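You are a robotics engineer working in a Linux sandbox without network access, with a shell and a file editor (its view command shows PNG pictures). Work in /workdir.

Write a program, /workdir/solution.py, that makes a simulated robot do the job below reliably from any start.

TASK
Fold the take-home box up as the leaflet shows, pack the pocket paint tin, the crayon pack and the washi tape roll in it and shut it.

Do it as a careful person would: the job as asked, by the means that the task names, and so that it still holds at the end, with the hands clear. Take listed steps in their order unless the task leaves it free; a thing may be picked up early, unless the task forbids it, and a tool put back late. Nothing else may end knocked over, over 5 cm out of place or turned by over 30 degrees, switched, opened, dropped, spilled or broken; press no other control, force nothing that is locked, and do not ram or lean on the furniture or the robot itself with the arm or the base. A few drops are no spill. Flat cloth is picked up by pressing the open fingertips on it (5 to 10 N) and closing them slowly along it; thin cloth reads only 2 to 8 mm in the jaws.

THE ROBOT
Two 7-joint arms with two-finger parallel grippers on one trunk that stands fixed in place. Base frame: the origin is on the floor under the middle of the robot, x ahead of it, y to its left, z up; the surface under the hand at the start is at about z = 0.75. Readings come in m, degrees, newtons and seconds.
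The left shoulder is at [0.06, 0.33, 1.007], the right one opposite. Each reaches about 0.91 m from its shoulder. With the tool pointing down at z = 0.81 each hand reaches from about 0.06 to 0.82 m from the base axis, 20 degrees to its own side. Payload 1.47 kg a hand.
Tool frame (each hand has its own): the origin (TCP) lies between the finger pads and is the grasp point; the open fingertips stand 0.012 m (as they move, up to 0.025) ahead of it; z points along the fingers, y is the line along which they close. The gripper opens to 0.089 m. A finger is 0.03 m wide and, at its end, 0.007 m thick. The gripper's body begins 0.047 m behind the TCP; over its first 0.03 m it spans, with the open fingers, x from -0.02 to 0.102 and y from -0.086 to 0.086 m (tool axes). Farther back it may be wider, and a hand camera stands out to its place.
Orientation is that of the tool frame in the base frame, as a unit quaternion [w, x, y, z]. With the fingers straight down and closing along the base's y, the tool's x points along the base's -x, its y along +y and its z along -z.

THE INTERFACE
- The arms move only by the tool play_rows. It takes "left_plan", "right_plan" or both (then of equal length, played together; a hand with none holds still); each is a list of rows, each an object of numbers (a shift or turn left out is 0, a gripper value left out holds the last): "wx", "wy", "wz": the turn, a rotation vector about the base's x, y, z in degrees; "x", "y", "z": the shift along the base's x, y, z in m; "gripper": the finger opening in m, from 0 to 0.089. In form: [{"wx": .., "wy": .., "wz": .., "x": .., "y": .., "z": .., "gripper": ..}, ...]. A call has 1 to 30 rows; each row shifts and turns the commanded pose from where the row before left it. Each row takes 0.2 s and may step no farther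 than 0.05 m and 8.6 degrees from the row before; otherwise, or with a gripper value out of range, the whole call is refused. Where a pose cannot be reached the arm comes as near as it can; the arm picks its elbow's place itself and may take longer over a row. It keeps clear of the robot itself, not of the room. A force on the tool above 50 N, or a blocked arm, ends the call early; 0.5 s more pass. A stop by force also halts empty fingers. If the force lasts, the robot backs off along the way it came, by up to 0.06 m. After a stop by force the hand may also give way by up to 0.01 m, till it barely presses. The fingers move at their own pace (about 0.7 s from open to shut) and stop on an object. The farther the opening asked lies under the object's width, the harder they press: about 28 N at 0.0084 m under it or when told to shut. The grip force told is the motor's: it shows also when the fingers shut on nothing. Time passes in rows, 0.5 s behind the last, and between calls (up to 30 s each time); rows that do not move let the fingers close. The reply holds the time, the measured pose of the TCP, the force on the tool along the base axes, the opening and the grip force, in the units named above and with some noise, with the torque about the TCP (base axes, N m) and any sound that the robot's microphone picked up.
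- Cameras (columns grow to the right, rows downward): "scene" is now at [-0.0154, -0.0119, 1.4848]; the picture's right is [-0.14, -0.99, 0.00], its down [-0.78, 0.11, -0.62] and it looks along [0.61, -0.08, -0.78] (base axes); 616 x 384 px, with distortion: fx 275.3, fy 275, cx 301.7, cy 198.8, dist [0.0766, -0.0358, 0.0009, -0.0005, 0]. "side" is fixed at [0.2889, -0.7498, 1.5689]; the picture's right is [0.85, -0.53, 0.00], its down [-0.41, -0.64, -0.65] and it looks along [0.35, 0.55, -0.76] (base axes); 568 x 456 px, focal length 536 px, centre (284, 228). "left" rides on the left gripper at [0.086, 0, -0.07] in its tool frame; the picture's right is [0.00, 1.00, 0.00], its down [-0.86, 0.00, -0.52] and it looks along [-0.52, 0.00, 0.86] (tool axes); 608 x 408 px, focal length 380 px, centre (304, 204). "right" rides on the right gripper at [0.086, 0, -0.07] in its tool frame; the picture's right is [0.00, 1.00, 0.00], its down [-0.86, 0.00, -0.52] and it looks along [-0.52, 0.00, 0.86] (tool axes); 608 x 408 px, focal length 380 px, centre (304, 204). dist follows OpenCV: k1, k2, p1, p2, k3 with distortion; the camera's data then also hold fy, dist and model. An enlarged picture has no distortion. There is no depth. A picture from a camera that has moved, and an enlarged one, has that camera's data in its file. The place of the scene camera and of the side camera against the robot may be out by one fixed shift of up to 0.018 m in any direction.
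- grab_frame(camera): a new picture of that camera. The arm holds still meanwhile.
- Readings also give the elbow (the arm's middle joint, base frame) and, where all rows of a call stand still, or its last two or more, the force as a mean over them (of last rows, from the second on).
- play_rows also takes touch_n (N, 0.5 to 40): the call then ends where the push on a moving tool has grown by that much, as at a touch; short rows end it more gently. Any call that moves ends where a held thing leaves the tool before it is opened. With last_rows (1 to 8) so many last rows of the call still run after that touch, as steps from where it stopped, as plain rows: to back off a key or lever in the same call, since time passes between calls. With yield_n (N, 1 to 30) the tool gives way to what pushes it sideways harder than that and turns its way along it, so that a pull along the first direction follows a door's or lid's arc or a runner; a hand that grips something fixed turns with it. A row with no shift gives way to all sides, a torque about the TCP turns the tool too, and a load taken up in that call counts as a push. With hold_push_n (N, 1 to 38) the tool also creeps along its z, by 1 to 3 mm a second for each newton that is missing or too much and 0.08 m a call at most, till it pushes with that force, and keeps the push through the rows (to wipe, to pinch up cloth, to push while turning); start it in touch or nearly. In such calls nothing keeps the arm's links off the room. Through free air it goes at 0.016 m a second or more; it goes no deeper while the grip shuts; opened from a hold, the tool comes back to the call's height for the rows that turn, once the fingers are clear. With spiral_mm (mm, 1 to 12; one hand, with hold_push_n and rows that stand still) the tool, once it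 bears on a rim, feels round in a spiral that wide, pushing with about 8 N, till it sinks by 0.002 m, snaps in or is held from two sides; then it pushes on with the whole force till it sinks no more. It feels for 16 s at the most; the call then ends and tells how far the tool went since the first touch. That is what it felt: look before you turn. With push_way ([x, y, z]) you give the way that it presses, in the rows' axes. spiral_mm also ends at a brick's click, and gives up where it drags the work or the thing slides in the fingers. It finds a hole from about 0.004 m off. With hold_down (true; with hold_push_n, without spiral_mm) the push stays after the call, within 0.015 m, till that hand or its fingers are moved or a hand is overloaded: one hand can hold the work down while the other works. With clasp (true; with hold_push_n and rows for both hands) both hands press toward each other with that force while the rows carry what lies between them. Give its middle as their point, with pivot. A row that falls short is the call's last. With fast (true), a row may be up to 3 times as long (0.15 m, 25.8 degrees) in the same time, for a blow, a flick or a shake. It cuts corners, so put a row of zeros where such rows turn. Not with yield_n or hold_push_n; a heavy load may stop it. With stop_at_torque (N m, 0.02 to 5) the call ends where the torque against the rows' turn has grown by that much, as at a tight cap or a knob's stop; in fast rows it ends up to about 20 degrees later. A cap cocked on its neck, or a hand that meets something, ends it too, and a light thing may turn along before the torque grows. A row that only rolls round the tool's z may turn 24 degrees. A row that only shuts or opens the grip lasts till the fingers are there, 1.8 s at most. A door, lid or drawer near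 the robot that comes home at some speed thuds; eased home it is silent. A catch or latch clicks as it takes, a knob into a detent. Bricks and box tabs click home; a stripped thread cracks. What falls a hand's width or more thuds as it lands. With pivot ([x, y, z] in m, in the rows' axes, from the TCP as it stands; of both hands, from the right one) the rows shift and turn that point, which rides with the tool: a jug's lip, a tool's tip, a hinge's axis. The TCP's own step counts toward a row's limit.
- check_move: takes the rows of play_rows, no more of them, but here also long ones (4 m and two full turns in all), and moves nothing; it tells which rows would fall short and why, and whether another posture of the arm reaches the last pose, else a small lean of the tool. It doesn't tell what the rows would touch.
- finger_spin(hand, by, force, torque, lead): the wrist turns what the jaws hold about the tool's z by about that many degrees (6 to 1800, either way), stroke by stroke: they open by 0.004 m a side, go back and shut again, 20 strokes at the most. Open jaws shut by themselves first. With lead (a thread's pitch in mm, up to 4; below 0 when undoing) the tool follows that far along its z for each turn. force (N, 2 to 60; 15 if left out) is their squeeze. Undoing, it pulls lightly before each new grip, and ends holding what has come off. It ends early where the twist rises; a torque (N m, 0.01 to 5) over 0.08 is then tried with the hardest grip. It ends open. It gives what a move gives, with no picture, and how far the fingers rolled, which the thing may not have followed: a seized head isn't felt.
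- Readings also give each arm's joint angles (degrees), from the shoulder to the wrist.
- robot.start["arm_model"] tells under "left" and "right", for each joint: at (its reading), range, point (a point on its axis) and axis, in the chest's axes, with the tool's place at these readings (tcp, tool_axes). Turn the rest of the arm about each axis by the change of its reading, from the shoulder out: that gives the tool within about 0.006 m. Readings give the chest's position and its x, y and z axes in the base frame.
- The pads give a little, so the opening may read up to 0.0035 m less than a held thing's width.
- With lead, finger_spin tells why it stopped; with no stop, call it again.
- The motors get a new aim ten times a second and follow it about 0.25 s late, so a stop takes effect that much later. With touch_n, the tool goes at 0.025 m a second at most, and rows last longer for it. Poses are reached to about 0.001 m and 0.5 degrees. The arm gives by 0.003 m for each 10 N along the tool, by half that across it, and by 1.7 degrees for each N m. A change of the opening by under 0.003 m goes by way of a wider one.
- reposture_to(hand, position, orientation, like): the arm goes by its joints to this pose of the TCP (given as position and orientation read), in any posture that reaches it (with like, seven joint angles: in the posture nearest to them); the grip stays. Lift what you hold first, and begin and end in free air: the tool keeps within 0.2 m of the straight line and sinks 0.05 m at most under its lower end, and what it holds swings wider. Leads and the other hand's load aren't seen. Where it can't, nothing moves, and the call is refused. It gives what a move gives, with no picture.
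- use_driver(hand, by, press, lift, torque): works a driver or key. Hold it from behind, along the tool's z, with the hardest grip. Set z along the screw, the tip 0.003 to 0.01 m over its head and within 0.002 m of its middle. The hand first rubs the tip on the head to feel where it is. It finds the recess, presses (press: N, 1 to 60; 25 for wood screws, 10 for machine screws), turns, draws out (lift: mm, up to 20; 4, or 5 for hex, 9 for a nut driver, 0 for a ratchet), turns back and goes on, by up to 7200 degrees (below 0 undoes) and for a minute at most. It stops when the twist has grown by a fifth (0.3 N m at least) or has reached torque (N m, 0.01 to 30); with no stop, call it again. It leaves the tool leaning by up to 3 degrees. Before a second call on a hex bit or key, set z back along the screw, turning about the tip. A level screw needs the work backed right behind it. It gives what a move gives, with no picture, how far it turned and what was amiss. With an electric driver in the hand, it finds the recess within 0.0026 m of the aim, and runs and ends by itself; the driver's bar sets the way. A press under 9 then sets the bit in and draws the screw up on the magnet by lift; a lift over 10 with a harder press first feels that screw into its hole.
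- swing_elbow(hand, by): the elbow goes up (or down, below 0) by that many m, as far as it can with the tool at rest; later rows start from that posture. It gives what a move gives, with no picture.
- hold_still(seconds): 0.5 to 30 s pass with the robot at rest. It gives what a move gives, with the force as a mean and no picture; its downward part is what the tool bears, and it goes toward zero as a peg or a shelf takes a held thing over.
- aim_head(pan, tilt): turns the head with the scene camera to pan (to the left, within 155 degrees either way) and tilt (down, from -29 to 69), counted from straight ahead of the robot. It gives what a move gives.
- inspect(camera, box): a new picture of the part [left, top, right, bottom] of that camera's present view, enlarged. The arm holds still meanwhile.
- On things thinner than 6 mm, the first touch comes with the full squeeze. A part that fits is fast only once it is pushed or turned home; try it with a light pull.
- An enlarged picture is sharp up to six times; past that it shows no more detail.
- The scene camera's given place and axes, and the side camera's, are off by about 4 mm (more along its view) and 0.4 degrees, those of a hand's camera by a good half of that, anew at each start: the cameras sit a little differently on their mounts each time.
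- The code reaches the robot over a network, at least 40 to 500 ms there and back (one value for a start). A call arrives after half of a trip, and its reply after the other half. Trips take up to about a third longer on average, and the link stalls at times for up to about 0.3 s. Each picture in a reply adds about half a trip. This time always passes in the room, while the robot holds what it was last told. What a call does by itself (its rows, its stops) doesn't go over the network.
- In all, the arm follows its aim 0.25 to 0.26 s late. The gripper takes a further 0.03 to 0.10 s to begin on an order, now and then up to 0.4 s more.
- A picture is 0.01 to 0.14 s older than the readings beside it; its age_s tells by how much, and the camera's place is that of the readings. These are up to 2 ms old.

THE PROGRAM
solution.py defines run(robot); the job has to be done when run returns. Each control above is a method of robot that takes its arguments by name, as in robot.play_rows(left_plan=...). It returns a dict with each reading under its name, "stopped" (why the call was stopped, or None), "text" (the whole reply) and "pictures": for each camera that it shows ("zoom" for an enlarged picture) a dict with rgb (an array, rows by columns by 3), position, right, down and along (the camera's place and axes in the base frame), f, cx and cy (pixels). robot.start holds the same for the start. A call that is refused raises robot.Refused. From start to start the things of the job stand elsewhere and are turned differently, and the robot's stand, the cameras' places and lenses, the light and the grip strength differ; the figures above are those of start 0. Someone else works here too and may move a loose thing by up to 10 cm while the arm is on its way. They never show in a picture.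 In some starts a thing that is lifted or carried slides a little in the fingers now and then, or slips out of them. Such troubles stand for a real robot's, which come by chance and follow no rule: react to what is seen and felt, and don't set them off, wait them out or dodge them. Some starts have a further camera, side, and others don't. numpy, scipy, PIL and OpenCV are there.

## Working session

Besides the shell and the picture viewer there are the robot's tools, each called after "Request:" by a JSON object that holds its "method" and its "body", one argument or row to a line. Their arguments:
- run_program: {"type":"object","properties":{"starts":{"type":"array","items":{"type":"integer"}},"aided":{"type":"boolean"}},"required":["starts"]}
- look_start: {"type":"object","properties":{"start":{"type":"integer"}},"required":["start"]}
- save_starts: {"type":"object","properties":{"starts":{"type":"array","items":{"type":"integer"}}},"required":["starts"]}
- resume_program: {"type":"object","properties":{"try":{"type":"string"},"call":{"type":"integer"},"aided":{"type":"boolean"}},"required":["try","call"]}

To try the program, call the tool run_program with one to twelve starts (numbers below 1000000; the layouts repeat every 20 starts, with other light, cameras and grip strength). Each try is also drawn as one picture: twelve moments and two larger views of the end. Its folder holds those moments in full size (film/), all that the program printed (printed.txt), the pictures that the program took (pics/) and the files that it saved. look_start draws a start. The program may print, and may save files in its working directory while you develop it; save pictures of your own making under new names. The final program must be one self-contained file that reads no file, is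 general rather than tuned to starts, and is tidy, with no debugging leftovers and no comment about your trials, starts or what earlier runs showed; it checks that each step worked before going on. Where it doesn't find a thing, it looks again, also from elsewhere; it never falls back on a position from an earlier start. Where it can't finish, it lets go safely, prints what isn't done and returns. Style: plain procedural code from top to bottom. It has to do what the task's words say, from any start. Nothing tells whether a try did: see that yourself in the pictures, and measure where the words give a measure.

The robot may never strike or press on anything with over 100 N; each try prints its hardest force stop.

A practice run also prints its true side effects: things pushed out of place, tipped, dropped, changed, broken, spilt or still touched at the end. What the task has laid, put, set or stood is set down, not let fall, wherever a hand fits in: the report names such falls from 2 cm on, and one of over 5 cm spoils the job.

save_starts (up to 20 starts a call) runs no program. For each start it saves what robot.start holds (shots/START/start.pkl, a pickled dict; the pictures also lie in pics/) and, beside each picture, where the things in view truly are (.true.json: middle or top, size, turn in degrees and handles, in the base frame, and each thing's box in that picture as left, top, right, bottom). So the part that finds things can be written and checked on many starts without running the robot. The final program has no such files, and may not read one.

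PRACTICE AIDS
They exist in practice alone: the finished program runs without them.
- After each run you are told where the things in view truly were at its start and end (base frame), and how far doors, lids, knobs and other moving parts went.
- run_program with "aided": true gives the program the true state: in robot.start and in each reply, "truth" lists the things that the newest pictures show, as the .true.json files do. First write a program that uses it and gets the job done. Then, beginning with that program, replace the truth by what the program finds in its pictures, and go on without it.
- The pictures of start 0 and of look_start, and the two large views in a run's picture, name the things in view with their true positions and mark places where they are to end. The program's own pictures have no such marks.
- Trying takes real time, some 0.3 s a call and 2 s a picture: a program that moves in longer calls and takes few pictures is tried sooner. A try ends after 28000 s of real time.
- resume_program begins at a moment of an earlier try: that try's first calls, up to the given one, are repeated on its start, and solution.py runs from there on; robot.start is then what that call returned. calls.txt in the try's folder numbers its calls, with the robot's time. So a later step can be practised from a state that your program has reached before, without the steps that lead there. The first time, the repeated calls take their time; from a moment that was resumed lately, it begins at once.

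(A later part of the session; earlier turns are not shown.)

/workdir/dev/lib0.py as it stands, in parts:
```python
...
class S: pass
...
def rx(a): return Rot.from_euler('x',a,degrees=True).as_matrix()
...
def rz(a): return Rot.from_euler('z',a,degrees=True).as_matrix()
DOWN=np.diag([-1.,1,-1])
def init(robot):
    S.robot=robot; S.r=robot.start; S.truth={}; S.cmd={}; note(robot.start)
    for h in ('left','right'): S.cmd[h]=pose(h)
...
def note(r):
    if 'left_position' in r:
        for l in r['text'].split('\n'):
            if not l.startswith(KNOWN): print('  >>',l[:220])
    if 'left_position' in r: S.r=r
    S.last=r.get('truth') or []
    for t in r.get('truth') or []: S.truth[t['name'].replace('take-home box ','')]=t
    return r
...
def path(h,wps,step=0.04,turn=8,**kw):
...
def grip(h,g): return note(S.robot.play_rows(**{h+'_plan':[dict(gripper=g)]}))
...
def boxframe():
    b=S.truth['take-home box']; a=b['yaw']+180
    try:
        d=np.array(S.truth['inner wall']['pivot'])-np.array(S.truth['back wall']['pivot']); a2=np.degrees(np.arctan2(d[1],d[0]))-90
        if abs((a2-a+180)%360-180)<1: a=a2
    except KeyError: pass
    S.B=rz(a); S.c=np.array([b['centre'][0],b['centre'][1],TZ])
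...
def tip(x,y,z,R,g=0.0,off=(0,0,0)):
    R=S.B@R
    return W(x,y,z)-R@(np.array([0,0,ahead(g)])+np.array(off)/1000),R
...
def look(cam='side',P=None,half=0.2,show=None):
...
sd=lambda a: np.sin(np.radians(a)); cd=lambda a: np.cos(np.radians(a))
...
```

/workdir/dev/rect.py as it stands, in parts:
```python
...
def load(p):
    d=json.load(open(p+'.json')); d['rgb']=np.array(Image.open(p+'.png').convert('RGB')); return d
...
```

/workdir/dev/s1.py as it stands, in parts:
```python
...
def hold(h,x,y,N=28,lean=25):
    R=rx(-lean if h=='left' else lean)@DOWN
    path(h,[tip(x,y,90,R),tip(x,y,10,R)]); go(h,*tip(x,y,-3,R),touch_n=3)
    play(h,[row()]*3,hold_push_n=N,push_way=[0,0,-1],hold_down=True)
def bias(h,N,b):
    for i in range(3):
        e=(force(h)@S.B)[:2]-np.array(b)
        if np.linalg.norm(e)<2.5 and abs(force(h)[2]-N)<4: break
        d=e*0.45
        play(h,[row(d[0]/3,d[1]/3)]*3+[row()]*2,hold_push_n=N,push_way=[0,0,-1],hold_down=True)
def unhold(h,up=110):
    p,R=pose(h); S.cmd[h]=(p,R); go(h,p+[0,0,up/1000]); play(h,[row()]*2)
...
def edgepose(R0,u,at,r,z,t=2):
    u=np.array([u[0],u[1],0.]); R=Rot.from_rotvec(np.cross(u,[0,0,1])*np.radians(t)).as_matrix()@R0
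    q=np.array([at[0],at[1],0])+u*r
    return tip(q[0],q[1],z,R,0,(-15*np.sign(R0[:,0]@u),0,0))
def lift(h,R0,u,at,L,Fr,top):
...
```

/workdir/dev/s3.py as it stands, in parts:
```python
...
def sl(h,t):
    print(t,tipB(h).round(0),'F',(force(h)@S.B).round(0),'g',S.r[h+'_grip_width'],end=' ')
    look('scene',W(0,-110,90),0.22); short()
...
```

```bash
cd /workdir; cat dev/s1.py dev/s2.py dev/s3.py dev/t.py; cat runs/037_start17/calls.txt | tail -40
```

```text
NAME={-1:'right',1:'left'}
def hold(h,x,y,N=28,lean=25):
    R=rx(-lean if h=='left' else lean)@DOWN
    path(h,[tip(x,y,90,R),tip(x,y,10,R)]); go(h,*tip(x,y,-3,R),touch_n=3)
    play(h,[row()]*3,hold_push_n=N,push_way=[0,0,-1],hold_down=True)
def bias(h,N,b):
    for i in range(3):
        e=(force(h)@S.B)[:2]-np.array(b)
        if np.linalg.norm(e)<2.5 and abs(force(h)[2]-N)<4: break
        d=e*0.45
        play(h,[row(d[0]/3,d[1]/3)]*3+[row()]*2,hold_push_n=N,push_way=[0,0,-1],hold_down=True)
def unhold(h,up=110):
    p,R=pose(h); S.cmd[h]=(p,R); go(h,p+[0,0,up/1000]); play(h,[row()]*2)
def park(h): go(h,*tip(0,170 if h=='left' else -170,150,DOWN))
def see(name):
    look()
    if name not in [t['name'].replace('take-home box ','') for t in S.last]: note(S.robot.grab_frame(camera='scene'))
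    if name not in [t['name'].replace('take-home box ','') for t in S.last]: print('unseen',name)
    return S.truth[name]['now']
def st(h,txt):
    print(txt,tipB(h).round(1),'F',(force(h)@S.B).round(1),end=' '); look(); angles()
def edgepose(R0,u,at,r,z,t=2):
    u=np.array([u[0],u[1],0.]); R=Rot.from_rotvec(np.cross(u,[0,0,1])*np.radians(t)).as_matrix()@R0
    q=np.array([at[0],at[1],0])+u*r
    return tip(q[0],q[1],z,R,0,(-15*np.sign(R0[:,0]@u),0,0))
def lift(h,R0,u,at,L,Fr,top):
    def E(r,z): return edgepose(R0,u,at,r,z)
    u3=np.array([u[0],u[1],0.])
    path(h,[E(L+9,90)+(0.0,),E(L+9,10)]); go(h,*E(L+9,-0.3),step=0.005); go(h,*E(L-3,-0.3),step=0.004)
    c=(tipB(h)[:2]-at)@u-15-L; C=comp(h); print('edge',c.round(1),(force(h)@S.B).round(1))
    def arc(a):
        Ft=200/L*min(1,a/14); F=u3*(Fr*cd(a)+Ft*sd(a))+[0,0,Fr*sd(a)-Ft*cd(a)]; p,R=E(c+L*cd(a),L*sd(a)-0.5)
        return p-S.B@C@F/1000,R
    path(h,[arc(0)],step=0.003)
    path(h,[arc(a) for a in np.linspace(0,top,8)[1:]],step=0.012); st(h,'lift')
    path(h,[E(L*cd(top)+18,L*sd(top)),E(L+9,L*sd(top)*0.6)],step=0.02)
def side(s):
    h='right'; u=np.array([s,0.])
    bias('left',28,(-s*7,0)); look(); boxframe()
    lift(h,DOWN,u,(s*81.4,35),53.4,15,42)
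    def E(x,z): return edgepose(DOWN,u,(0,-40),x,z)
    path(h,[E(143,25),E(143,5)])
    path(h,[E(x,z) for x,z in ((120,6),(105,15),(85,36),(55,40),(30,40))],step=0.008)
    z=24
    for i in range(3):
        path(h,[E(22,z)],step=0.005); st(h,'down')
        path(h,[E(30,45),E(60,58),E(100,70)],step=0.015)
        r=see(NAME[s]+' side'); print('rest',r)
        if r>84 or r<60: break
        z=max(12,z-(87-r)*1.5)
        path(h,[E(105,40),E(55,40),E(28,40)],step=0.01)
    path(h,[E(100,100),tip(s*100,-150,120,DOWN),tip(0,-170,120,DOWN)])
def ears(h,e):
    R=rz(90*e)@DOWN
    for s in (-1,1):
        look(); boxframe(); name=f"{NAME[s]} {'front' if e>0 else 'back'} ear"
        def A(x,y,z,g): return tip(s*(x+g*500),e*y,z,R,g)+(g,)
        g=0.05
        path(h,[A(60,150,110,g),A(150,110,110,g),A(150,110,22,g)])
        path(h,[A(90,122,22,g),A(60,122,22,g),A(36,110,22,g),A(34,53,22,g)],step=0.012)
        print('swept',see(name),end=' ')
        g=0.028
        path(h,[A(83-g*1000,53,22,g)],step=0.005)
        print('pinched',S.r[h+'_grip_width'],see(name),end=' ')
        g=0.05
        path(h,[A(34,53,22,g),A(34,105,22,g)],step=0.02); path(h,[A(34,105,110,g)])
        print('rest',see(name)); angles()
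def short(s=''):
    k={'front wall':'A','wall top':'B','inner wall':'C','left side':'sF','right side':'sN','left front ear':'efF','right front ear':'efN','left back ear':'ebF','right back ear':'ebN','back wall':'bk','lid':'lid','left lid wing':'wF','right lid wing':'wN','lid flap':'fl'}
    seen=[t['name'].replace('take-home box ','') for t in S.last]
    b=S.truth['take-home box']
    print(s,' '.join(f"{v}={S.truth[n]['now']:.0f}" for n,v in k.items() if n in seen and abs(S.truth[n]['now'])>0.5),b['centre'],b['yaw'],b['tilt'])
def sh(h,txt,cam='scene'):
    print(txt,tipB(h).round(0),'F',(force(h)@S.B).round(0),'g',S.r[h+'_grip_width'],end=' ')
    look(cam,W(0,40,40),0.16); short()
def Q(y,z,l,g=0.0):
    R=rx(-l)@DOWN; return tip(0,y+g*500*cd(l),z-g*500*sd(l),R,g)+(g,)
def arc(a,l,r,g=0.0): return Q(86.6+r*cd(a),r*sd(a)+1.5,l,g)
def front():
    h='left'
    look(); boxframe()
    bias('right',24,(0,-3))
    R0=rz(90)@DOWN; u=np.array([0,1.]); at=(0,86.6); L=111.4
    def E(r,z): return edgepose(R0,u,at,r,z)
    def P(a): r=L-6-9*a/45; return E(r*cd(a),r*sd(a)+0.3)
    path(h,[E(L+9,90)+(0.0,),E(L+9,10)]); play(h,[row()]*2); path(h,[E(L+9,0.3),P(0)],step=0.004)
    path(h,[P(a) for a in (2,4,6,10,15)],step=0.003)
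    path(h,[P(a) for a in (20,25,30,35,40,45,50,55)],step=0.006); sh(h,'55')
    path(h,[E(L+9,60)],step=0.02)
    sh(h,'released')
    path(h,[Q(215,50,35),Q(205,8,35)])
    path(h,[Q(182,8,35)]+[arc(a,35,91) for a in (12,20,30)]+[arc(40,30,91),arc(50,20,91),arc(60,10,91),arc(68,0,91)],step=0.008); sh(h,'68')
def crease():
    h='left'
    path(h,[Q(115,68,0)],step=0.004); sh(h,'c1')
    path(h,[Q(110,51,0)],step=0.004); sh(h,'c2')
    path(h,[Q(135,65,10),Q(175,60,30)],step=0.01); sh(h,'released')
def raise_():
    h='left'
    path(h,[Q(165,25,35),Q(150,7,35),Q(132,7,35)],step=0.012)
    path(h,[arc(a,l,44) for a,l in ((15,35),(30,35),(45,35),(60,30),(75,20))]+[Q(93,42,15)],step=0.006); sh(h,'up')
    path(h,[Q(150,45,35)],step=0.012); sh(h,'released')
def roll():
    h='left'
    path(h,[Q(140,66,45,0.036)],step=0.02)
    path(h,[arc(a,l,69,0.036) for a,l in ((66,50),(76,50),(86,50),(96,46))],step=0.006); sh(h,'96')
    def V(yi,zi,zo,yo=88):
        return Q(yi,zi,np.degrees(np.arctan2(zi-zo,yo-yi)),np.hypot(zi-zo,yo-yi)/1000)
    path(h,[Q(60,67,42,0.036)],step=0.005); sh(h,'A90')
    path(h,[V(54,60,39)],step=0.004); sh(h,'85')
    path(h,[V(52,50,33)],step=0.004); sh(h,'100')
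    path(h,[V(57,37,28)],step=0.004); sh(h,'130')
    path(h,[V(62,32,27),V(66.5,29,26)],step=0.003); sh(h,'155')
    path(h,[V(72,26,25)],step=0.003); grip(h,0.016); sh(h,'168')
    path(h,[Q(80,24,0,0.006)],step=0.003); grip(h,0.006); sh(h,'180')
    path(h,[Q(72,24,0,0.022)],step=0.005); sh(h,'opened')
def txt():
    print([l[:160] for l in S.r['text'].split('\n') if not l.startswith(('left','right','chest','head','t:'))], {k:v for k,v in S.r.items() if 'sound' in k})
def sl(h,t):
    print(t,tipB(h).round(0),'F',(force(h)@S.B).round(0),'g',S.r[h+'_grip_width'],end=' ')
    look('scene',W(0,-110,90),0.22); short()
def seat():
    h='left'
    path(h,[Q(72,80,0,0.022)]); path(h,[Q(83,80,0,0.0),Q(83,64,0,0.0)])
    go(h,*Q(83,50,0)[:2],touch_n=4)
    for N in (20,30,38):
        play(h,[row()]*4,hold_push_n=N,push_way=[0,0,-1]); txt(); sh(h,N)
    unhold(h,70); sh(h,'seated')
def hold2(h,x,y,N=26,lean=20,g=0.056):
    R=rx(-lean)@rz(90)@DOWN
    path(h,[tip(x,y,110,R,g)+(g,),tip(x,y,16,R,g)]); go(h,*tip(x,y,-3,R,g),touch_n=3)
    play(h,[row()]*3,hold_push_n=N,push_way=[0,0,-1],hold_down=True)
def back():
    h='right'
    R0=rz(-90)@DOWN; u=np.array([0,-1.]); at=(0,-86.6); L=260.4
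    def E(r,z): return edgepose(R0,u,at,r,z)
    def P(a): r=L-5-3*a/30; return E(r*cd(a),r*sd(a)+0.3)
    path(h,[E(L+9,90)+(0.0,),E(L+9,10)]); play(h,[row()]*2); path(h,[E(L+9,0.3),P(0)],step=0.004); rp(h)
    path(h,[P(a) for a in (1,2,4,6)],step=0.003)
    path(h,[P(a) for a in (10,15,20,25,30)],step=0.008); sl(h,'30')
    path(h,[E(L+15,110)],step=0.02); sl(h,'released')
    def T(a,r,l): return tip(0,-86.6-r*cd(a),r*sd(a),rx(l)@DOWN)
    path(h,[T(10,290,40),T(2,280,40),T(2,240,40)],step=0.02)
    path(h,[T(a,232,40) for a in range(10,81,10)],step=0.02); sl(h,'80')
    path(h,[T(90,225,35),T(104,220,30)],step=0.015); sl(h,'104')
    path(h,[T(80,232,35),T(60,235,40),T(40,260,40),T(40,320,40)],step=0.03); sl(h,'released')
def wingpose(s,lam,S_,x,N,psi,tau,g,lead=0):
    es=np.array([0,-cd(lam),sd(lam)]); eN=np.array([0,sd(lam),cd(lam)]); eX=np.array([s,0,0.])
    p=cd(psi)*eX+sd(psi)*eN
    z=-(cd(tau)*es+sd(tau)*p); xx=-sd(tau)*es+cd(tau)*p; R=np.stack([xx,np.cross(z,xx),z],1)
    q=np.array([0,-86.6,1.5])+S_*es+(77+x)*eX+N*eN
    return tip(*q,R,g,(-lead,0,0))+(g,)
def wing(s,lam):
    h='right'
    def Fk(w,tau,g,S_=161,d=25,lam=lam): return wingpose(s,lam,S_,d*cd(w),d*sd(w),w,tau,g)
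    path(h,[Fk(0,10,0.06,S_=290,d=45),Fk(0,10,0.06)]); sl(h,'around')
    path(h,[Fk(0,10,0.005)]); grip(h,0.005)
    path(h,[Fk(w,t,0.005)[:2] for w,t in ((15,14),(30,20),(45,26),(60,32),(75,38),(90,42),(105,45),(118,45),(130,45))],step=0.01,turn=5); sl(h,'forked')
    path(h,[Fk(w,t,0.005)[:2] for w,t in ((110,45),(90,45),(75,40))],turn=6)
    path(h,[Fk(75,40,0.03)]); path(h,[Fk(75,40,0.03,S_=260,d=100)]); sl(h,'free')
    def Pn(x,N,psi,g,lam,S_=160): return wingpose(s,lam,S_,x-g*500*sd(psi),N+g*500*cd(psi),psi,30,g,15)
    path(h,[Pn(60,-30,-10,0.038,lam,260),Pn(30,-35,-30,0.038,lam),Pn(-4,-25,-30,0.038,lam)])
    l2=lam+20
    path(h,[Pn(-4,-2,-30,0.038,lam),Pn(-4,-2,-30,0.038,lam+10),Pn(-4,-2,-30,0.038,l2)],step=0.015); sl(h,'wedge')
    path(h,[Pn(-12,-2,-5,0.033,l2),Pn(-30,-2,0,0.030,l2)],step=0.005,turn=4); sl(h,'swept')
    path(h,[Pn(-30,-2,0,0.012,l2)],step=0.003); grip(h,0.012); sl(h,'pinched')
    path(h,[Pn(-30,-2,0,0.04,l2)]); path(h,[Pn(0,-2,0,0.04,l2),Pn(10,-2,0,0.04,lam)],step=0.015); path(h,[Pn(70,-2,0,0.04,lam,260)]); sl(h,'rest')
def run(robot):
    init(robot); note(robot.grab_frame(camera='scene')); boxframe()
    unhold('right'); park('right')
    seat(); boxframe()
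    hold2('left',0,0)
    back(); boxframe()
    wing(-1,S.truth['back wall']['now']+S.truth['lid']['now']*0.7)
178 275.1 s play_rows
179 276.6 s play_rows
180 280.2 s play_rows
181 281.4 s play_rows
182 283.6 s play_rows
183 286.4 s play_rows
184 290.2 s play_rows
185 290.5 s inspect
186 292.2 s play_rows
187 292.6 s inspect
188 297.1 s play_rows
189 302.6 s play_rows
190 302.9 s inspect
191 305.2 s play_rows
192 305.5 s inspect
193 309.1 s play_rows
194 309.4 s inspect
195 311.5 s play_rows
196 311.8 s inspect
197 313.5 s play_rows
198 314.5 s play_rows
199 321.3 s play_rows
200 322.9 s play_rows
201 323.2 s inspect
202 326.3 s play_rows
203 327.7 s play_rows
204 329.5 s play_rows
205 329.8 s inspect
206 332.8 s play_rows
207 335.1 s play_rows
208 335.4 s inspect
209 338.6 s play_rows
210 338.9 s inspect
211 340.7 s play_rows
212 341.7 s play_rows
213 342.0 s inspect
214 343.7 s play_rows
215 346.1 s play_rows
216 347.5 s play_rows
217 347.8 s inspect
```

```bash
cd /workdir; cat runs/037_start17/printed.txt; sed -n 155,185p runs/037_start17/calls.txt; ls runs/037_start17 runs/037_start17/pics | tail -40; cat start0/pics/*true* 2>/dev/null | head -5; python3 -c "
import json
d=json.load(open('shots/17/pics/'+sorted(__import__('os').listdir('shots/17/pics'))[-1]))
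print(json.dumps(d)[:5000])"; ls shots/17/pics
```

```text
  >> heard: click, click
[] {}
20 [ 1. 83. 56.] F [-4.  8. 22.] g 0.0  A=91 B=88 C=91 sF=90 sN=90 efN=90 ebF=80 ebN=80 [0.439, -0.083, 0.751] -169.0 0
[] {}
30 [ 1. 83. 55.] F [-5.  9. 30.] g 0.0  A=91 B=92 C=88 sF=90 sN=90 efN=90 ebF=80 ebN=80 [0.439, -0.083, 0.751] -169.0 0
[] {}
38 [ 1. 82. 55.] F [-6. 13. 37.] g 0.0  A=91 B=94 C=86 sF=90 sN=90 efN=91 ebF=80 ebN=80 [0.439, -0.084, 0.751] -169.0 0
seated [  1.  84. 108.] F [1. 0. 0.] g 0.0  A=90 B=94 C=85 sF=90 sN=90 efN=90 ebF=80 ebN=80 [0.439, -0.084, 0.751] -169.0 0
 right tip [  -0.2 -363.     2.7] z [-0.   -0.05 -1.  ] F [  0.5 -12.6   0.4] g 0.0 15.6
30 [   1. -321.  128.] F [-1. -4.  1.] g 0.0  A=90 B=94 C=85 sF=90 sN=90 efN=90 ebF=80 ebN=80 bk=1 lid=34 fl=7 [0.44, -0.084, 0.751] -168.0 0
released [  -1. -375.  108.] F [ 0.  0. -0.] g 0.0  A=90 B=94 C=86 sF=90 sN=90 efN=90 ebF=80 ebN=80 lid=7 fl=1 [0.44, -0.085, 0.751] -168.0 0
80 [  -0. -123.  227.] F [-0. -1.  0.] g 0.0  A=90 B=94 C=86 sF=90 sN=90 efN=90 ebF=80 ebN=80 lid=20 [0.44, -0.085, 0.751] -168.0 0
104 [  1. -29. 213.] F [-1. -1.  0.] g 0.0  A=90 B=94 C=86 sF=90 sN=90 efN=90 ebF=80 ebN=80 lid=20 [0.44, -0.085, 0.751] -168.0 0
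released [   0. -331.  205.] F [-0.  0.  0.] g 0.0  A=90 B=94 C=86 sF=90 sN=90 efN=90 ebF=80 ebN=80 lid=20 fl=1 [0.44, -0.085, 0.751] -168.0 0
  >> right hand out of reach, approached as far as the arm can: row 5 (row 5: joint 2, 7 at its end (1 is at the shoulder); short by 0.017 m and 3.0 degrees)
around [-111. -362.   84.] F [-0. -0. -0.] g 0.0602  A=90 B=94 C=86 sF=90 sN=90 efN=90 ebF=80 ebN=80 fl=1 [0.44, -0.085, 0.751] -168.0 0
forked [ -71. -358.  105.] F [1. 0. 0.] g 0.0044  A=90 B=94 C=86 sF=90 sN=90 efN=90 ebF=80 ebN=80 fl=1 [0.44, -0.085, 0.751] -168.0 0
free [-113. -429.  203.] F [ 0. -0.  0.] g 0.0303  A=90 B=94 C=86 sF=90 sN=90 efN=90 ebF=80 ebN=80 lid=20 fl=1 [0.44, -0.085, 0.751] -168.0 0
  >> right hand out of reach, approached as far as the arm can: row 10 (row 10: joint 2, 7 at its end (1 is at the shoulder); short by 0.007 m and 4.0 degrees)
wedge [-156. -424.  177.] F [-1.  1.  0.] g 0.0386  A=90 B=94 C=86 sF=90 sN=90 efN=90 ebF=80 ebN=80 lid=20 fl=1 [0.441, -0.085, 0.751] -168.0 0
swept [-124. -422.  181.] F [-0.  0. -0.] g 0.0305  A=90 B=94 C=86 sF=90 sN=90 efN=90 ebF=80 ebN=80 lid=20 fl=1 [0.441, -0.085, 0.751] -168.0 0
pinched [-127. -428.  175.] F [1. 0. 0.] g 0.0125  A=90 B=94 C=86 sF=90 sN=90 efN=90 ebF=80 ebN=80 lid=20 fl=1 [0.441, -0.085, 0.751] -168.0 0
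rest [-225. -540.  166.] F [-0.  0.  0.] g 0.0403  A=90 B=94 C=86 sF=90 sN=90 efN=90 ebF=80 ebN=80 lid=20 [0.441, -0.085, 0.751] -168.0 0
155 247.3 s play_rows
156 248.3 s play_rows
157 248.6 s inspect
158 251.0 s play_rows
159 251.3 s inspect
160 251.8 s grab_frame
161 253.4 s play_rows
162 254.6 s play_rows
163 256.2 s play_rows
164 257.4 s play_rows
165 258.8 s play_rows
166 260.3 s play_rows
167 261.9 s play_rows
168 262.2 s grab_frame
169 262.7 s inspect
170 264.4 s play_rows
171 264.7 s inspect
172 266.5 s play_rows
173 266.8 s inspect
174 268.2 s play_rows
175 269.4 s play_rows
176 269.7 s inspect
177 273.8 s play_rows
178 275.1 s play_rows
179 276.6 s play_rows
180 280.2 s play_rows
181 281.4 s play_rows
182 283.6 s play_rows
183 286.4 s play_rows
184 290.2 s play_rows
185 290.5 s inspect

runs/037_start17/pics:
194_zoom.json
194_zoom.png
195_scene.json
195_scene.png
203_scene.json
203_scene.png
204_zoom.json
204_zoom.png
206_zoom.json
206_zoom.png
208_zoom.json
208_zoom.png
211_zoom.json
211_zoom.png
221_zoom.json
221_zoom.png
224_zoom.json
224_zoom.png
227_zoom.json
227_zoom.png
229_zoom.json
229_zoom.png
232_zoom.json
232_zoom.png
234_zoom.json
234_zoom.png
239_zoom.json
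239_zoom.png
244_zoom.json
244_zoom.png
247_zoom.json
247_zoom.png
249_zoom.json
249_zoom.png
252_zoom.json
252_zoom.png
257_zoom.json
257_zoom.png
{"time_s": 0.0, "things": [{"name": "take-home box", "centre": [0.426, -0.091, 0.751], "size": [0.163, 0.173, 0.003], "yaw": -176.0, "tilt": 0, "foot_top_z": [0.75, 0.753], "box": [169, 172, 314, 292]}, {"name": "pocket paint tin", "centre": [0.6, 0.184, 0.759], "size": [0.08, 0.05, 0.018], "yaw": 176.0, "tilt": 0, "foot_top_z": [0.75, 0.768]}, {"name": "take-home box inside", "top": [0.426, -0.093, 0.753], "size": [0.136, 0.136], "yaw": -176.0}, {"name": "crayon pack", "centre": [0.458, 0.234, 0.759], "size": [0.09, 0.042, 0.018], "yaw": 96.0, "tilt": 0, "foot_top_z": [0.75, 0.768], "box": [149, 78, 194, 120]}, {"name": "washi tape roll", "centre": [0.328, 0.152, 0.759], "size": [0.046, 0.046, 0.019], "yaw": -96.0, "tilt": 0, "foot_top_z": [0.75, 0.769], "box": [109, 139, 138, 166]}, {"name": "take-home box left side", "centre": [0.534, -0.083, 0.751], "moves": "turns", "axis": [0.07, -1.0, 0.0], "pivot": [0.508, -0.085, 0.751], "now": -0.0, "shut_open": [90.0, 0.0], "box": [255, 160, 340, 239]}, {"name": "take-home box back wall", "centre": [0.434, -0.204, 0.751], "moves": "turns", "axis": [-1.0, -0.07, 0.0], "pivot": [0.432, -0.177, 0.751], "now": -0.0, "shut_open": [90.0, 0.0], "box": [226, 240, 335, 318]}, {"name": "take-home box front wall", "centre": [0.418, 0.022, 0.751], "moves": "turns", "axis": [1.0, 0.07, 0.0], "pivot": [0.42, -0.004, 0.751], "now": -0.0, "shut_open": [90.0, 0.0], "box": [153, 153, 253, 215]}, {"name": "take-home box right side", "centre": [0.318, -0.098, 0.751], "moves": "turns", "axis": [-0.07, 1.0, 0.0], "pivot": [0.345, -0.096, 0.751], "now": -0.0, "shut_open": [90.0, 0.0], "box": [141, 217, 225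, 309]}, {"name": "take-home box left back ear", "centre": [0.542, -0.196, 0.751], "handles": [[0.533, -0.219, 0.751]], "moves": "turns", "axis": [-1.0, -0.07, 0.0], "pivot": [0.54, -0.166, 0.751], "now": 0.0, "shut_open": [90.0, 0.0], "box": [315, 224, 357, 264]}, {"name": "take-home box left front ear", "centre": [0.526, 0.029, 0.751], "handles": [[0.514, 0.051, 0.751]], "moves": "turns", "axis": [1.0, 0.07, 0.0], "pivot": [0.529, 0.0, 0.751], "now": -0.0, "shut_open": [90.0, 0.0], "box": [237, 142, 279, 172]}, {"name": "take-home box wall top", "centre": [0.416, 0.052, 0.751], "moves": "turns", "axis": [1.0, 0.07, 0.0], "pivot": [0.417, 0.048, 0.751], "now": -0.0, "shut_open": [90.0, 0.0], "box": [153, 152, 235, 194]}, {"name": "take-home box right back ear", "centre": [0.326, -0.211, 0.751], "handles": [[0.332, -0.233, 0.751]], "moves": "turns", "axis": [-1.0, -0.07, 0.0], "pivot": [0.323, -0.181, 0.751], "now": 0.0, "shut_open": [90.0, 0.0], "box": [195, 291, 245, 335]}, {"name": "take-home box inner wall", "centre": [0.414, 0.081, 0.751], "handles": [[0.413, 0.099, 0.751]], "moves": "turns", "axis": [1.0, 0.07, 0.0], "pivot": [0.416, 0.055, 0.751], "now": -0.0, "shut_open": [90.0, 0.0], "box": [141, 135, 233, 191]}, {"name": "take-home box right front ear", "centre": [0.311, 0.014, 0.751], "handles": [[0.313, 0.037, 0.751]], "moves": "turns", "axis": [1.0, 0.07, 0.0], "pivot": [0.312, -0.015, 0.751], "now": -0.0, "shut_open": [90.0, 0.0], "box": [131, 194, 168, 231]}, {"name": "box leaflet", "centre": [0.721, -0.187, 0.883], "size": [0.42, 0.193, 0.265], "yaw": -88.0, "tilt": 0, "foot_top_z": [0.75, 1.015], "box": [305, 0, 568, 316]}]}
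000_left.json
000_left.png
000_left.true.json
000_right.json
000_right.png
000_right.true.json
000_scene.json
000_scene.png
000_scene.true.json
000_side.json
000_side.png
000_side.true.json
```

View /workdir/pics/leaf.png

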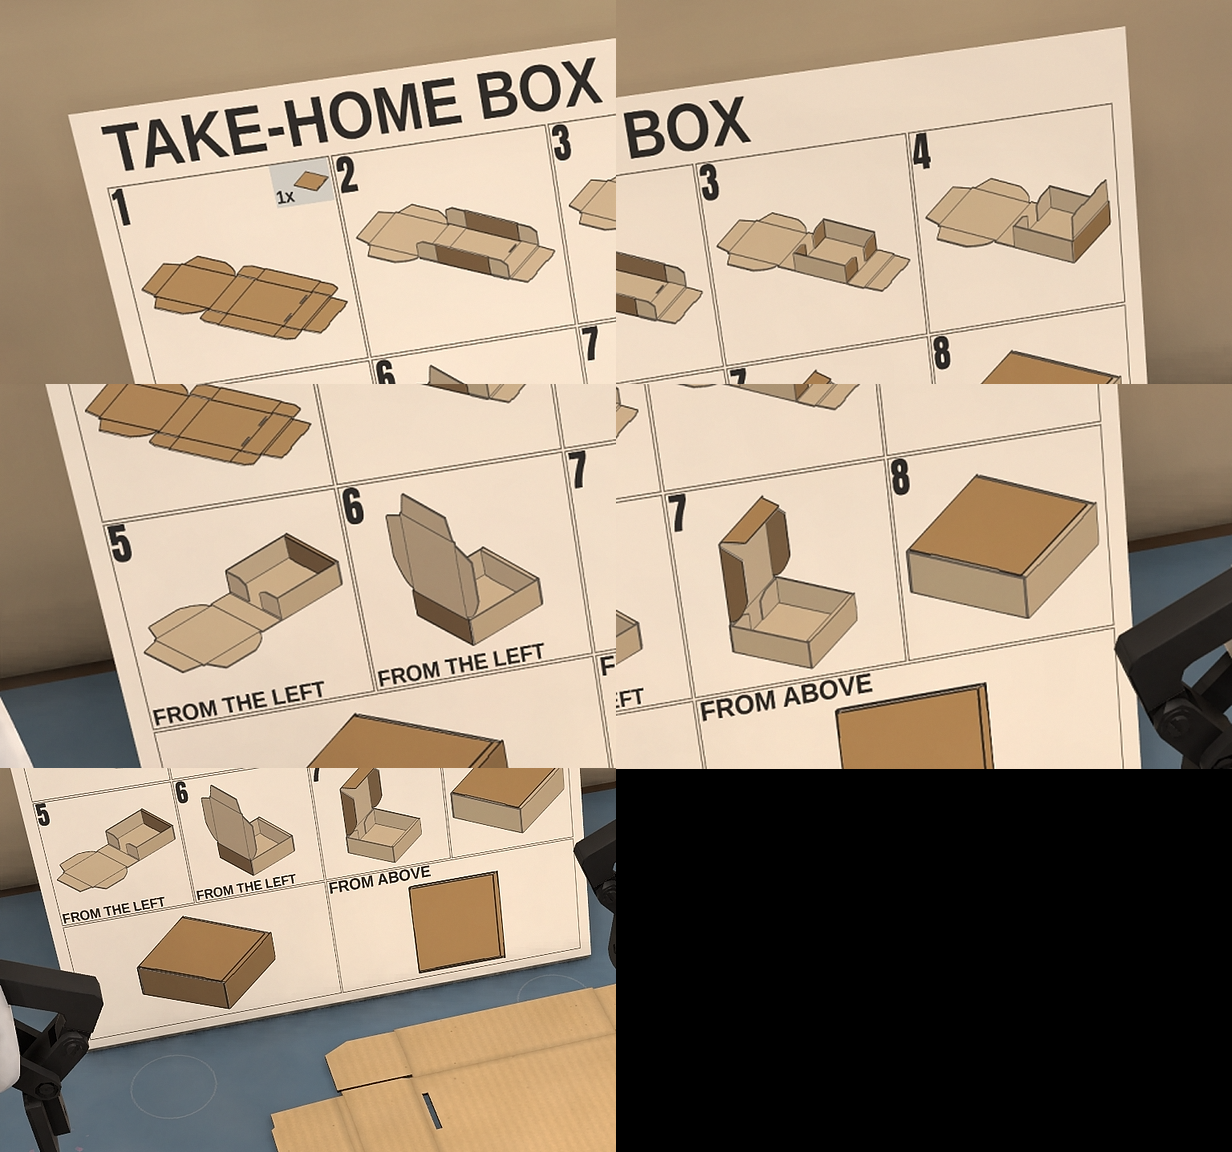

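```bash
cd /workdir; cat > dev/s4.py <<'EOF'
def wingT(s):
    h='right'; u=np.array([s,0.])
    bias('left',30,(-s*7,0)); look(); boxframe()
    lift(h,DOWN,u,(s*77,-212),45,15,42)
    def E(x,z): return edgepose(DOWN,u,(0,-260),77+x,z)
    path(h,[E(54,25),E(54,4)])
    path(h,[E(x,z) for x,z in ((33,5),(20,13),(3,30),(-24,33),(-50,33))],step=0.008)
    path(h,[E(-57,9)],step=0.005); sl(h,'down')
    path(h,[E(-50,40),E(-20,52),E(20,70)],step=0.015); sl(h,'rest')
    path(h,[E(20,100),tip(s*100,-330,120,DOWN),tip(0,-350,120,DOWN)])
def flapT():
    h='right'; u=np.array([0,-1.])
    bias('left',30,(0,7)); look(); boxframe()
    lift(h,rz(-90)@DOWN,u,(0,-302.5),44.5,15,42)
    def T(x,z,l): return tip(0,-302.5-x,z,rx(l)@DOWN)
    path(h,[T(70,40,30),T(60,5,30)])
    path(h,[T(34,5,30),T(22,15,30),T(4,30,20),T(-20,28,10),T(-30,20,10)],step=0.008)
    path(h,[T(-33,8,10)],step=0.005); sl(h,'down')
    path(h,[T(-30,40,10),T(0,60,10),T(40,100,10)],step=0.015); sl(h,'rest')
EOF
cat > dev/t.py <<'EOF'
def run(robot):
    init(robot); note(robot.grab_frame(camera='scene')); boxframe()
    unhold('left',130)
    path('right',[tip(0,-350,150,DOWN)])
    R=rx(-25)@DOWN
    path('left',[tip(0,0,130,R)+(0.0,),tip(0,-175,130,R)])
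    hold('left',0,-175,30)
    wingT(-1); wingT(1); flapT()
EOF
cat dev/lib0.py dev/s1.py dev/s2.py dev/s3.py dev/s4.py dev/t.py > solution.py
```

```text
(no output)
```

Request:
{"method": "resume_program", "body": {
  "try": "037_start17",
  "call": 179,
  "aided": true
}}

```text
start 17: the program ran to its end; ended at 379 s after 60 calls; force stops 1, the hardest at 50 N; side effects: kit box back is still touched; picture: runs/038_start17/film.png
truly, at the start (base frame, m): take-home box middle [0.426, -0.091, 0.751], turned -176.0 degrees; pocket paint tin middle [0.6, 0.184, 0.759], turned 176.0 degrees; take-home box inside top [0.426, -0.093, 0.753], turned -176.0 degrees; crayon pack middle [0.458, 0.234, 0.759], turned 96.0 degrees; washi tape roll middle [0.328, 0.152, 0.759], turned -96.0 degrees; take-home box left side middle [0.534, -0.083, 0.751], turned to -0.0 degrees (shut 90.0, open 0.0); take-home box back wall middle [0.434, -0.204, 0.751], turned to -0.0 degrees (shut 90.0, open 0.0); take-home box front wall middle [0.418, 0.022, 0.751], turned to -0.0 degrees (shut 90.0, open 0.0); take-home box right side middle [0.318, -0.098, 0.751], turned to -0.0 degrees (shut 90.0, open 0.0); take-home box left back ear middle [0.542, -0.196, 0.751], turned to 0.0 degrees (shut 90.0, open 0.0); take-home box left front ear middle [0.526, 0.029, 0.751], turned to -0.0 degrees (shut 90.0, open 0.0); take-home box wall top middle [0.416, 0.052, 0.751], turned to -0.0 degrees (shut 90.0, open 0.0); take-home box right back ear middle [0.326, -0.211, 0.751], turned to 0.0 degrees (shut 90.0, open 0.0); take-home box inner wall middle [0.414, 0.081, 0.751], turned to -0.0 degrees (shut 90.0, open 0.0); take-home box right front ear middle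 [0.311, 0.014, 0.751], turned to -0.0 degrees (shut 90.0, open 0.0); box leaflet middle [0.721, -0.187, 0.883], turned -88.0 degrees
truly, at the end (base frame, m): take-home box middle [0.448, -0.086, 0.751], turned -172.0 degrees; take-home box inside top [0.448, -0.088, 0.753], turned -172.0 degrees; crayon pack middle [0.458, 0.234, 0.759], turned 96.0 degrees; washi tape roll middle [0.328, 0.152, 0.759], turned -96.0 degrees; take-home box back wall middle [0.464, -0.198, 0.751], turned to -0.1 degrees (shut 90.0, open 0.0); take-home box right back ear middle [0.409, -0.181, 0.778], turned to 80.4 degrees (shut 90.0, open 0.0); take-home box left back ear middle [0.513, -0.166, 0.778], turned to 79.9 degrees (shut 90.0, open 0.0); take-home box lid middle [0.48, -0.305, 0.752], turned to 0.3 degrees (shut 90.0, open 0.0); take-home box lid flap middle [0.492, -0.386, 0.774], turned to 89.1 degrees (shut 90.0, open 0.0); take-home box left lid wing middle [0.557, -0.297, 0.772], turned to 89.5 degrees (shut 90.0, open 0.0); take-home box right lid wing middle [0.384, -0.323, 0.752], turned to 1.2 degrees (shut 90.0, open 0.0); take-home box right side middle [0.367, -0.098, 0.778], turned to 89.7 degrees (shut 90.0, open 0.0); take-home box left side middle [0.529, -0.074, 0.778], turned to 89.7 degrees (shut 90.0, open 0.0); take-home box inner wall middle [0.436, -0.007, 0.778], turned to 85.5 degrees (shut 90.0, open 0.0); take-home box wall top middle [0.436, -0.003, 0.804], turned to 93.7 degrees (shut 90.0, open 0.0); take-home box front wall middle [0.435, 0.0, 0.778], turned to 89.5 degrees (shut 90.0, open 0.0)
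truly, parts that move: take-home box left side turns from 90 (shut) to 0 (open) degrees: -0 at the start, -0 to 89.9 on the way, 89.7 at the end; take-home box back wall turns from 90 (shut) to 0 (open) degrees: -0 at the start, -0.1 to 0.3 on the way, -0.1 at the end; take-home box front wall turns from 90 (shut) to 0 (open) degrees: -0 at the start, -0 to 90.6 on the way, 89.5 at the end; take-home box right side turns from 90 (shut) to 0 (open) degrees: -0 at the start, -0 to 89.8 on the way, 89.7 at the end; take-home box left back ear turns from 90 (shut) to 0 (open) degrees: 0 at the start, 0 to 80 on the way, 79.9 at the end; take-home box left front ear turns from 90 (shut) to 0 (open) degrees: -0 at the start, -0 to -0 on the way, -0 at the end; take-home box wall top turns from 90 (shut) to 0 (open) degrees: -0 at the start, -0 to 93.8 on the way, 93.7 at the end; take-home box right back ear turns from 90 (shut) to 0 (open) degrees: 0 at the start, 0 to 80.5 on the way, 80.4 at the end
STOP left stopped in row 3 (left hand): the held thing left the tool; the commanded pose is now the measured one
  >> left hand out of reach, approached as far as the arm can: row 17 (row 17: joint 1 at its end (1 is at the shoulder); short by 0.036 m and 0.0 degrees)
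STOP right stopped in row 4 (right hand): the force on the tool passed its limit at 50 N (the readings are from after the stop); the commanded pose is now the measured one
edge -0.6 [ 0.2  0.2 -0.1]
lift [-119.5 -210.5   31.9] F [ 0.  -0.3 -0.6]  {'inner wall': 85.4, 'front wall': 89.5, 'wall top': 93.8, 'right side': 89.8, 'left side': 89.8, 'right front ear': 89.6, 'right back ear': 80.5, 'left back ear': 80.0, 'right lid wing': 1.3} [0.441, -0.086, 0.751] -167.0 0
down [ -36. -260.   10.] F [0. 0. 0.] g 0.0001  B=94 C=86 sF=90 sN=90 ebF=80 ebN=80 wN=1 [0.44, -0.086, 0.751] -167.0 0
rest [-114. -260.   71.] F [-1.  0. -1.] g 0.0001  B=94 C=86 sF=90 sN=90 ebF=80 ebN=80 wN=1 [0.44, -0.086, 0.751] -167.0 0
edge -0.7 [6.9 0.9 0.5]
lift [ 116.8 -214.4   23.8] F [ 0.5 -0.4 -0.8]  {'inner wall': 85.5, 'front wall': 89.5, 'wall top': 93.7, 'right side': 89.7, 'left side': 89.8, 'right front ear': 89.6, 'right back ear': 80.5, 'left back ear': 80.0, 'right lid wing': 1.2, 'left lid wing': 9.0} [0.445, -0.088, 0.751] -170.0 0
down [  35. -261.   11.] F [ 1. -1.  3.] g 0.0001  A=90 B=94 C=86 sF=90 sN=90 ebF=80 ebN=80 wF=169 wN=1 [0.449, -0.087, 0.751] -172.0 0
rest [ 113. -260.   72.] F [0. 0. 0.] g 0.0001  B=94 C=86 sF=90 sN=90 ebF=80 ebN=80 wF=90 wN=1 [0.449, -0.087, 0.751] -172.0 0
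edge 0.3 [-0.  -6.1  2. ]
lift [   5.4 -345.3   31.7] F [ 0.8 -5.2  3.7]  {'inner wall': 85.5, 'front wall': 89.5, 'wall top': 93.7, 'right side': 89.7, 'left side': 89.7, 'right front ear': 89.6, 'right back ear': 80.5, 'left back ear': 79.9, 'right lid wing': 1.2, 'lid flap': 52.5, 'left lid wing': 89.5} [0.448, -0.086, 0.751] -172.0 0
down [   1. -270.    9.] F [ 0. -1.  2.] g 0.0001  A=90 B=94 C=86 sF=90 sN=90 ebF=80 ebN=80 wF=90 wN=1 fl=170 [0.448, -0.086, 0.751] -172.0 0
rest [   2. -343.  100.] F [ 0.  0. -1.] g 0.0001  A=90 B=94 C=86 sF=90 sN=90 ebF=80 ebN=80 wF=90 wN=1 fl=89 [0.448, -0.086, 0.751] -172.0 0
```

View /workdir/runs/038_start17/film.png

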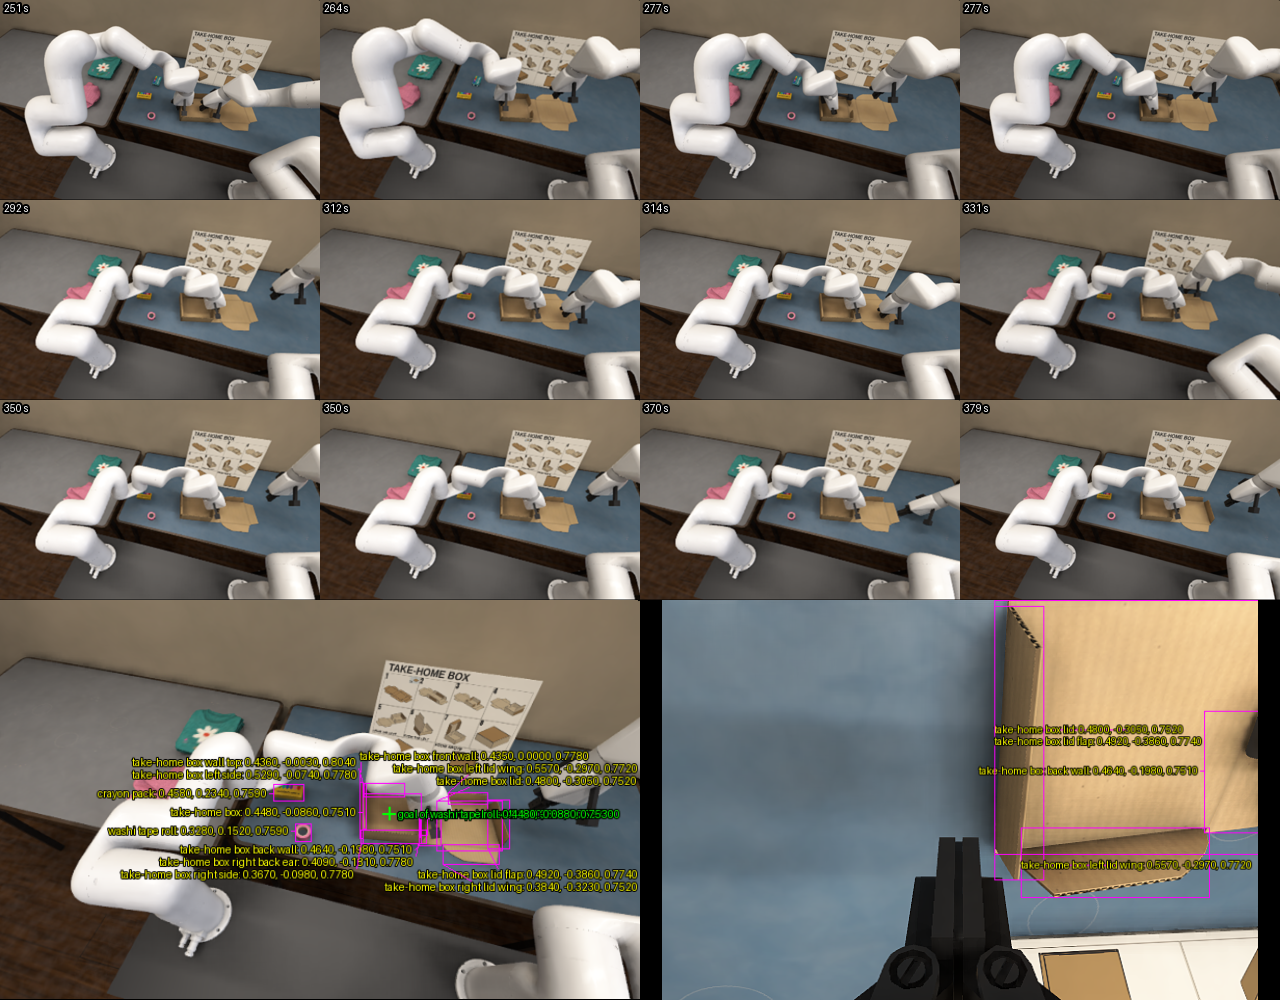

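```bash
cd /workdir; tail -62 runs/038_start17/calls.txt | tr '\n' ';'
```

```text
178 275.1 s play_rows;179 276.6 s play_rows;180 276.9 s grab_frame;181 278.3 s play_rows;182 279.5 s play_rows;183 281.3 s play_rows;184 285.7 s play_rows;185 287.4 s play_rows;186 288.8 s play_rows;187 290.2 s play_rows;188 292.0 s play_rows;189 293.9 s play_rows;190 294.1 s grab_frame;191 294.6 s inspect;192 297.2 s play_rows;193 298.7 s play_rows;194 300.5 s play_rows;195 301.9 s play_rows;196 304.1 s play_rows;197 304.4 s inspect;198 305.9 s play_rows;199 307.3 s play_rows;200 311.5 s play_rows;201 313.5 s play_rows;202 313.8 s grab_frame;203 314.3 s inspect;204 317.0 s play_rows;205 317.3 s inspect;206 320.2 s play_rows;207 322.1 s play_rows;208 323.9 s play_rows;209 324.2 s inspect;210 326.7 s play_rows;211 328.9 s play_rows;212 330.2 s play_rows;213 331.4 s play_rows;214 333.8 s play_rows;215 334.1 s inspect;216 335.7 s play_rows;217 337.1 s play_rows;218 341.3 s play_rows;219 343.3 s play_rows;220 343.7 s inspect;221 346.5 s play_rows;222 346.8 s inspect;223 349.7 s play_rows;224 351.5 s play_rows;225 353.3 s play_rows;226 353.6 s inspect;227 357.3 s play_rows;228 358.9 s play_rows;229 360.5 s play_rows;230 361.9 s play_rows;231 364.1 s play_rows;232 364.4 s inspect;233 366.7 s play_rows;234 370.1 s play_rows;235 374.1 s play_rows;236 375.5 s play_rows;237 375.8 s inspect;238 378.8 s play_rows;239 379.1 s inspect;
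```

```bash
cd /workdir; sed -i 's/(s\*77,-212)/(s*77,-258)/' dev/s4.py; cat >> dev/s4.py <<'EOF'
def LP(bk,lid,l,n=0):
    lam=bk+lid
    return -86.6-52.8*cd(bk)-l*cd(lam)+n*sd(lam), 1.5+52.8*sd(bk)+l*sd(lam)+n*cd(lam)
def pullup():
    h='right'
    def P(a,lean,g): 
        y,z=LP(a,0,163+2,26); return tip(0,y,z,rx(-lean)@DOWN,g)+(g,)
    y,z=LP(0,0,163,26)
    path(h,[tip(0,y,100,DOWN,0.03)+(0.03,),tip(0,y,z,DOWN,0.03)]); path(h,[tip(0,y,z,DOWN,0.0)+(0.0,)]); grip(h,0)
    path(h,[P(a,a*0.5,0.0)[:2] for a in (5,10,20,30,40,50,60)],step=0.015); sl(h,'pulled')
    path(h,[P(a,a*0.5,0.0)[:2] for a in (50,40,28)],step=0.015)
    grip(h,0.03); p,R=S.cmd[h]; path(h,[(p-R[:,2]*0.06,R)]); sl(h,'released')
def Tp(y,z,e): return tip(0,y,z,rx(90-e)@DOWN)
def pushup():
    h='right'
    lam=S.truth['back wall']['now']+S.truth['lid']['now']
    path(h,[Tp(-380,220,80)+(0.0,),Tp(-380,60,35),Tp(*LP(lam-8,0,140,-5),35)])
    path(h,[Tp(*LP(a,0,140,-4),max(35,a-25)) for a in np.arange(lam,91,8)],step=0.02); sl(h,'up')
    path(h,[Tp(*LP(90,a,140,-4),60) for a in (0,10,20,30)],step=0.02); sl(h,'120')
EOF
cat > dev/t.py <<'EOF'
def run(robot):
    init(robot); note(robot.grab_frame(camera='scene')); boxframe()
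    path('right',[tip(0,-350,150,DOWN)])
    wingT(-1)
    unhold('left',130)
    R=rx(-30)@DOWN
    path('left',[tip(0,30,130,R)]); boxframe()
    hold('left',0,25,24,30)
    pullup(); pushup()
EOF
cat dev/lib0.py dev/s1.py dev/s2.py dev/s3.py dev/s4.py dev/t.py > solution.py
```

```text
(no output)
```

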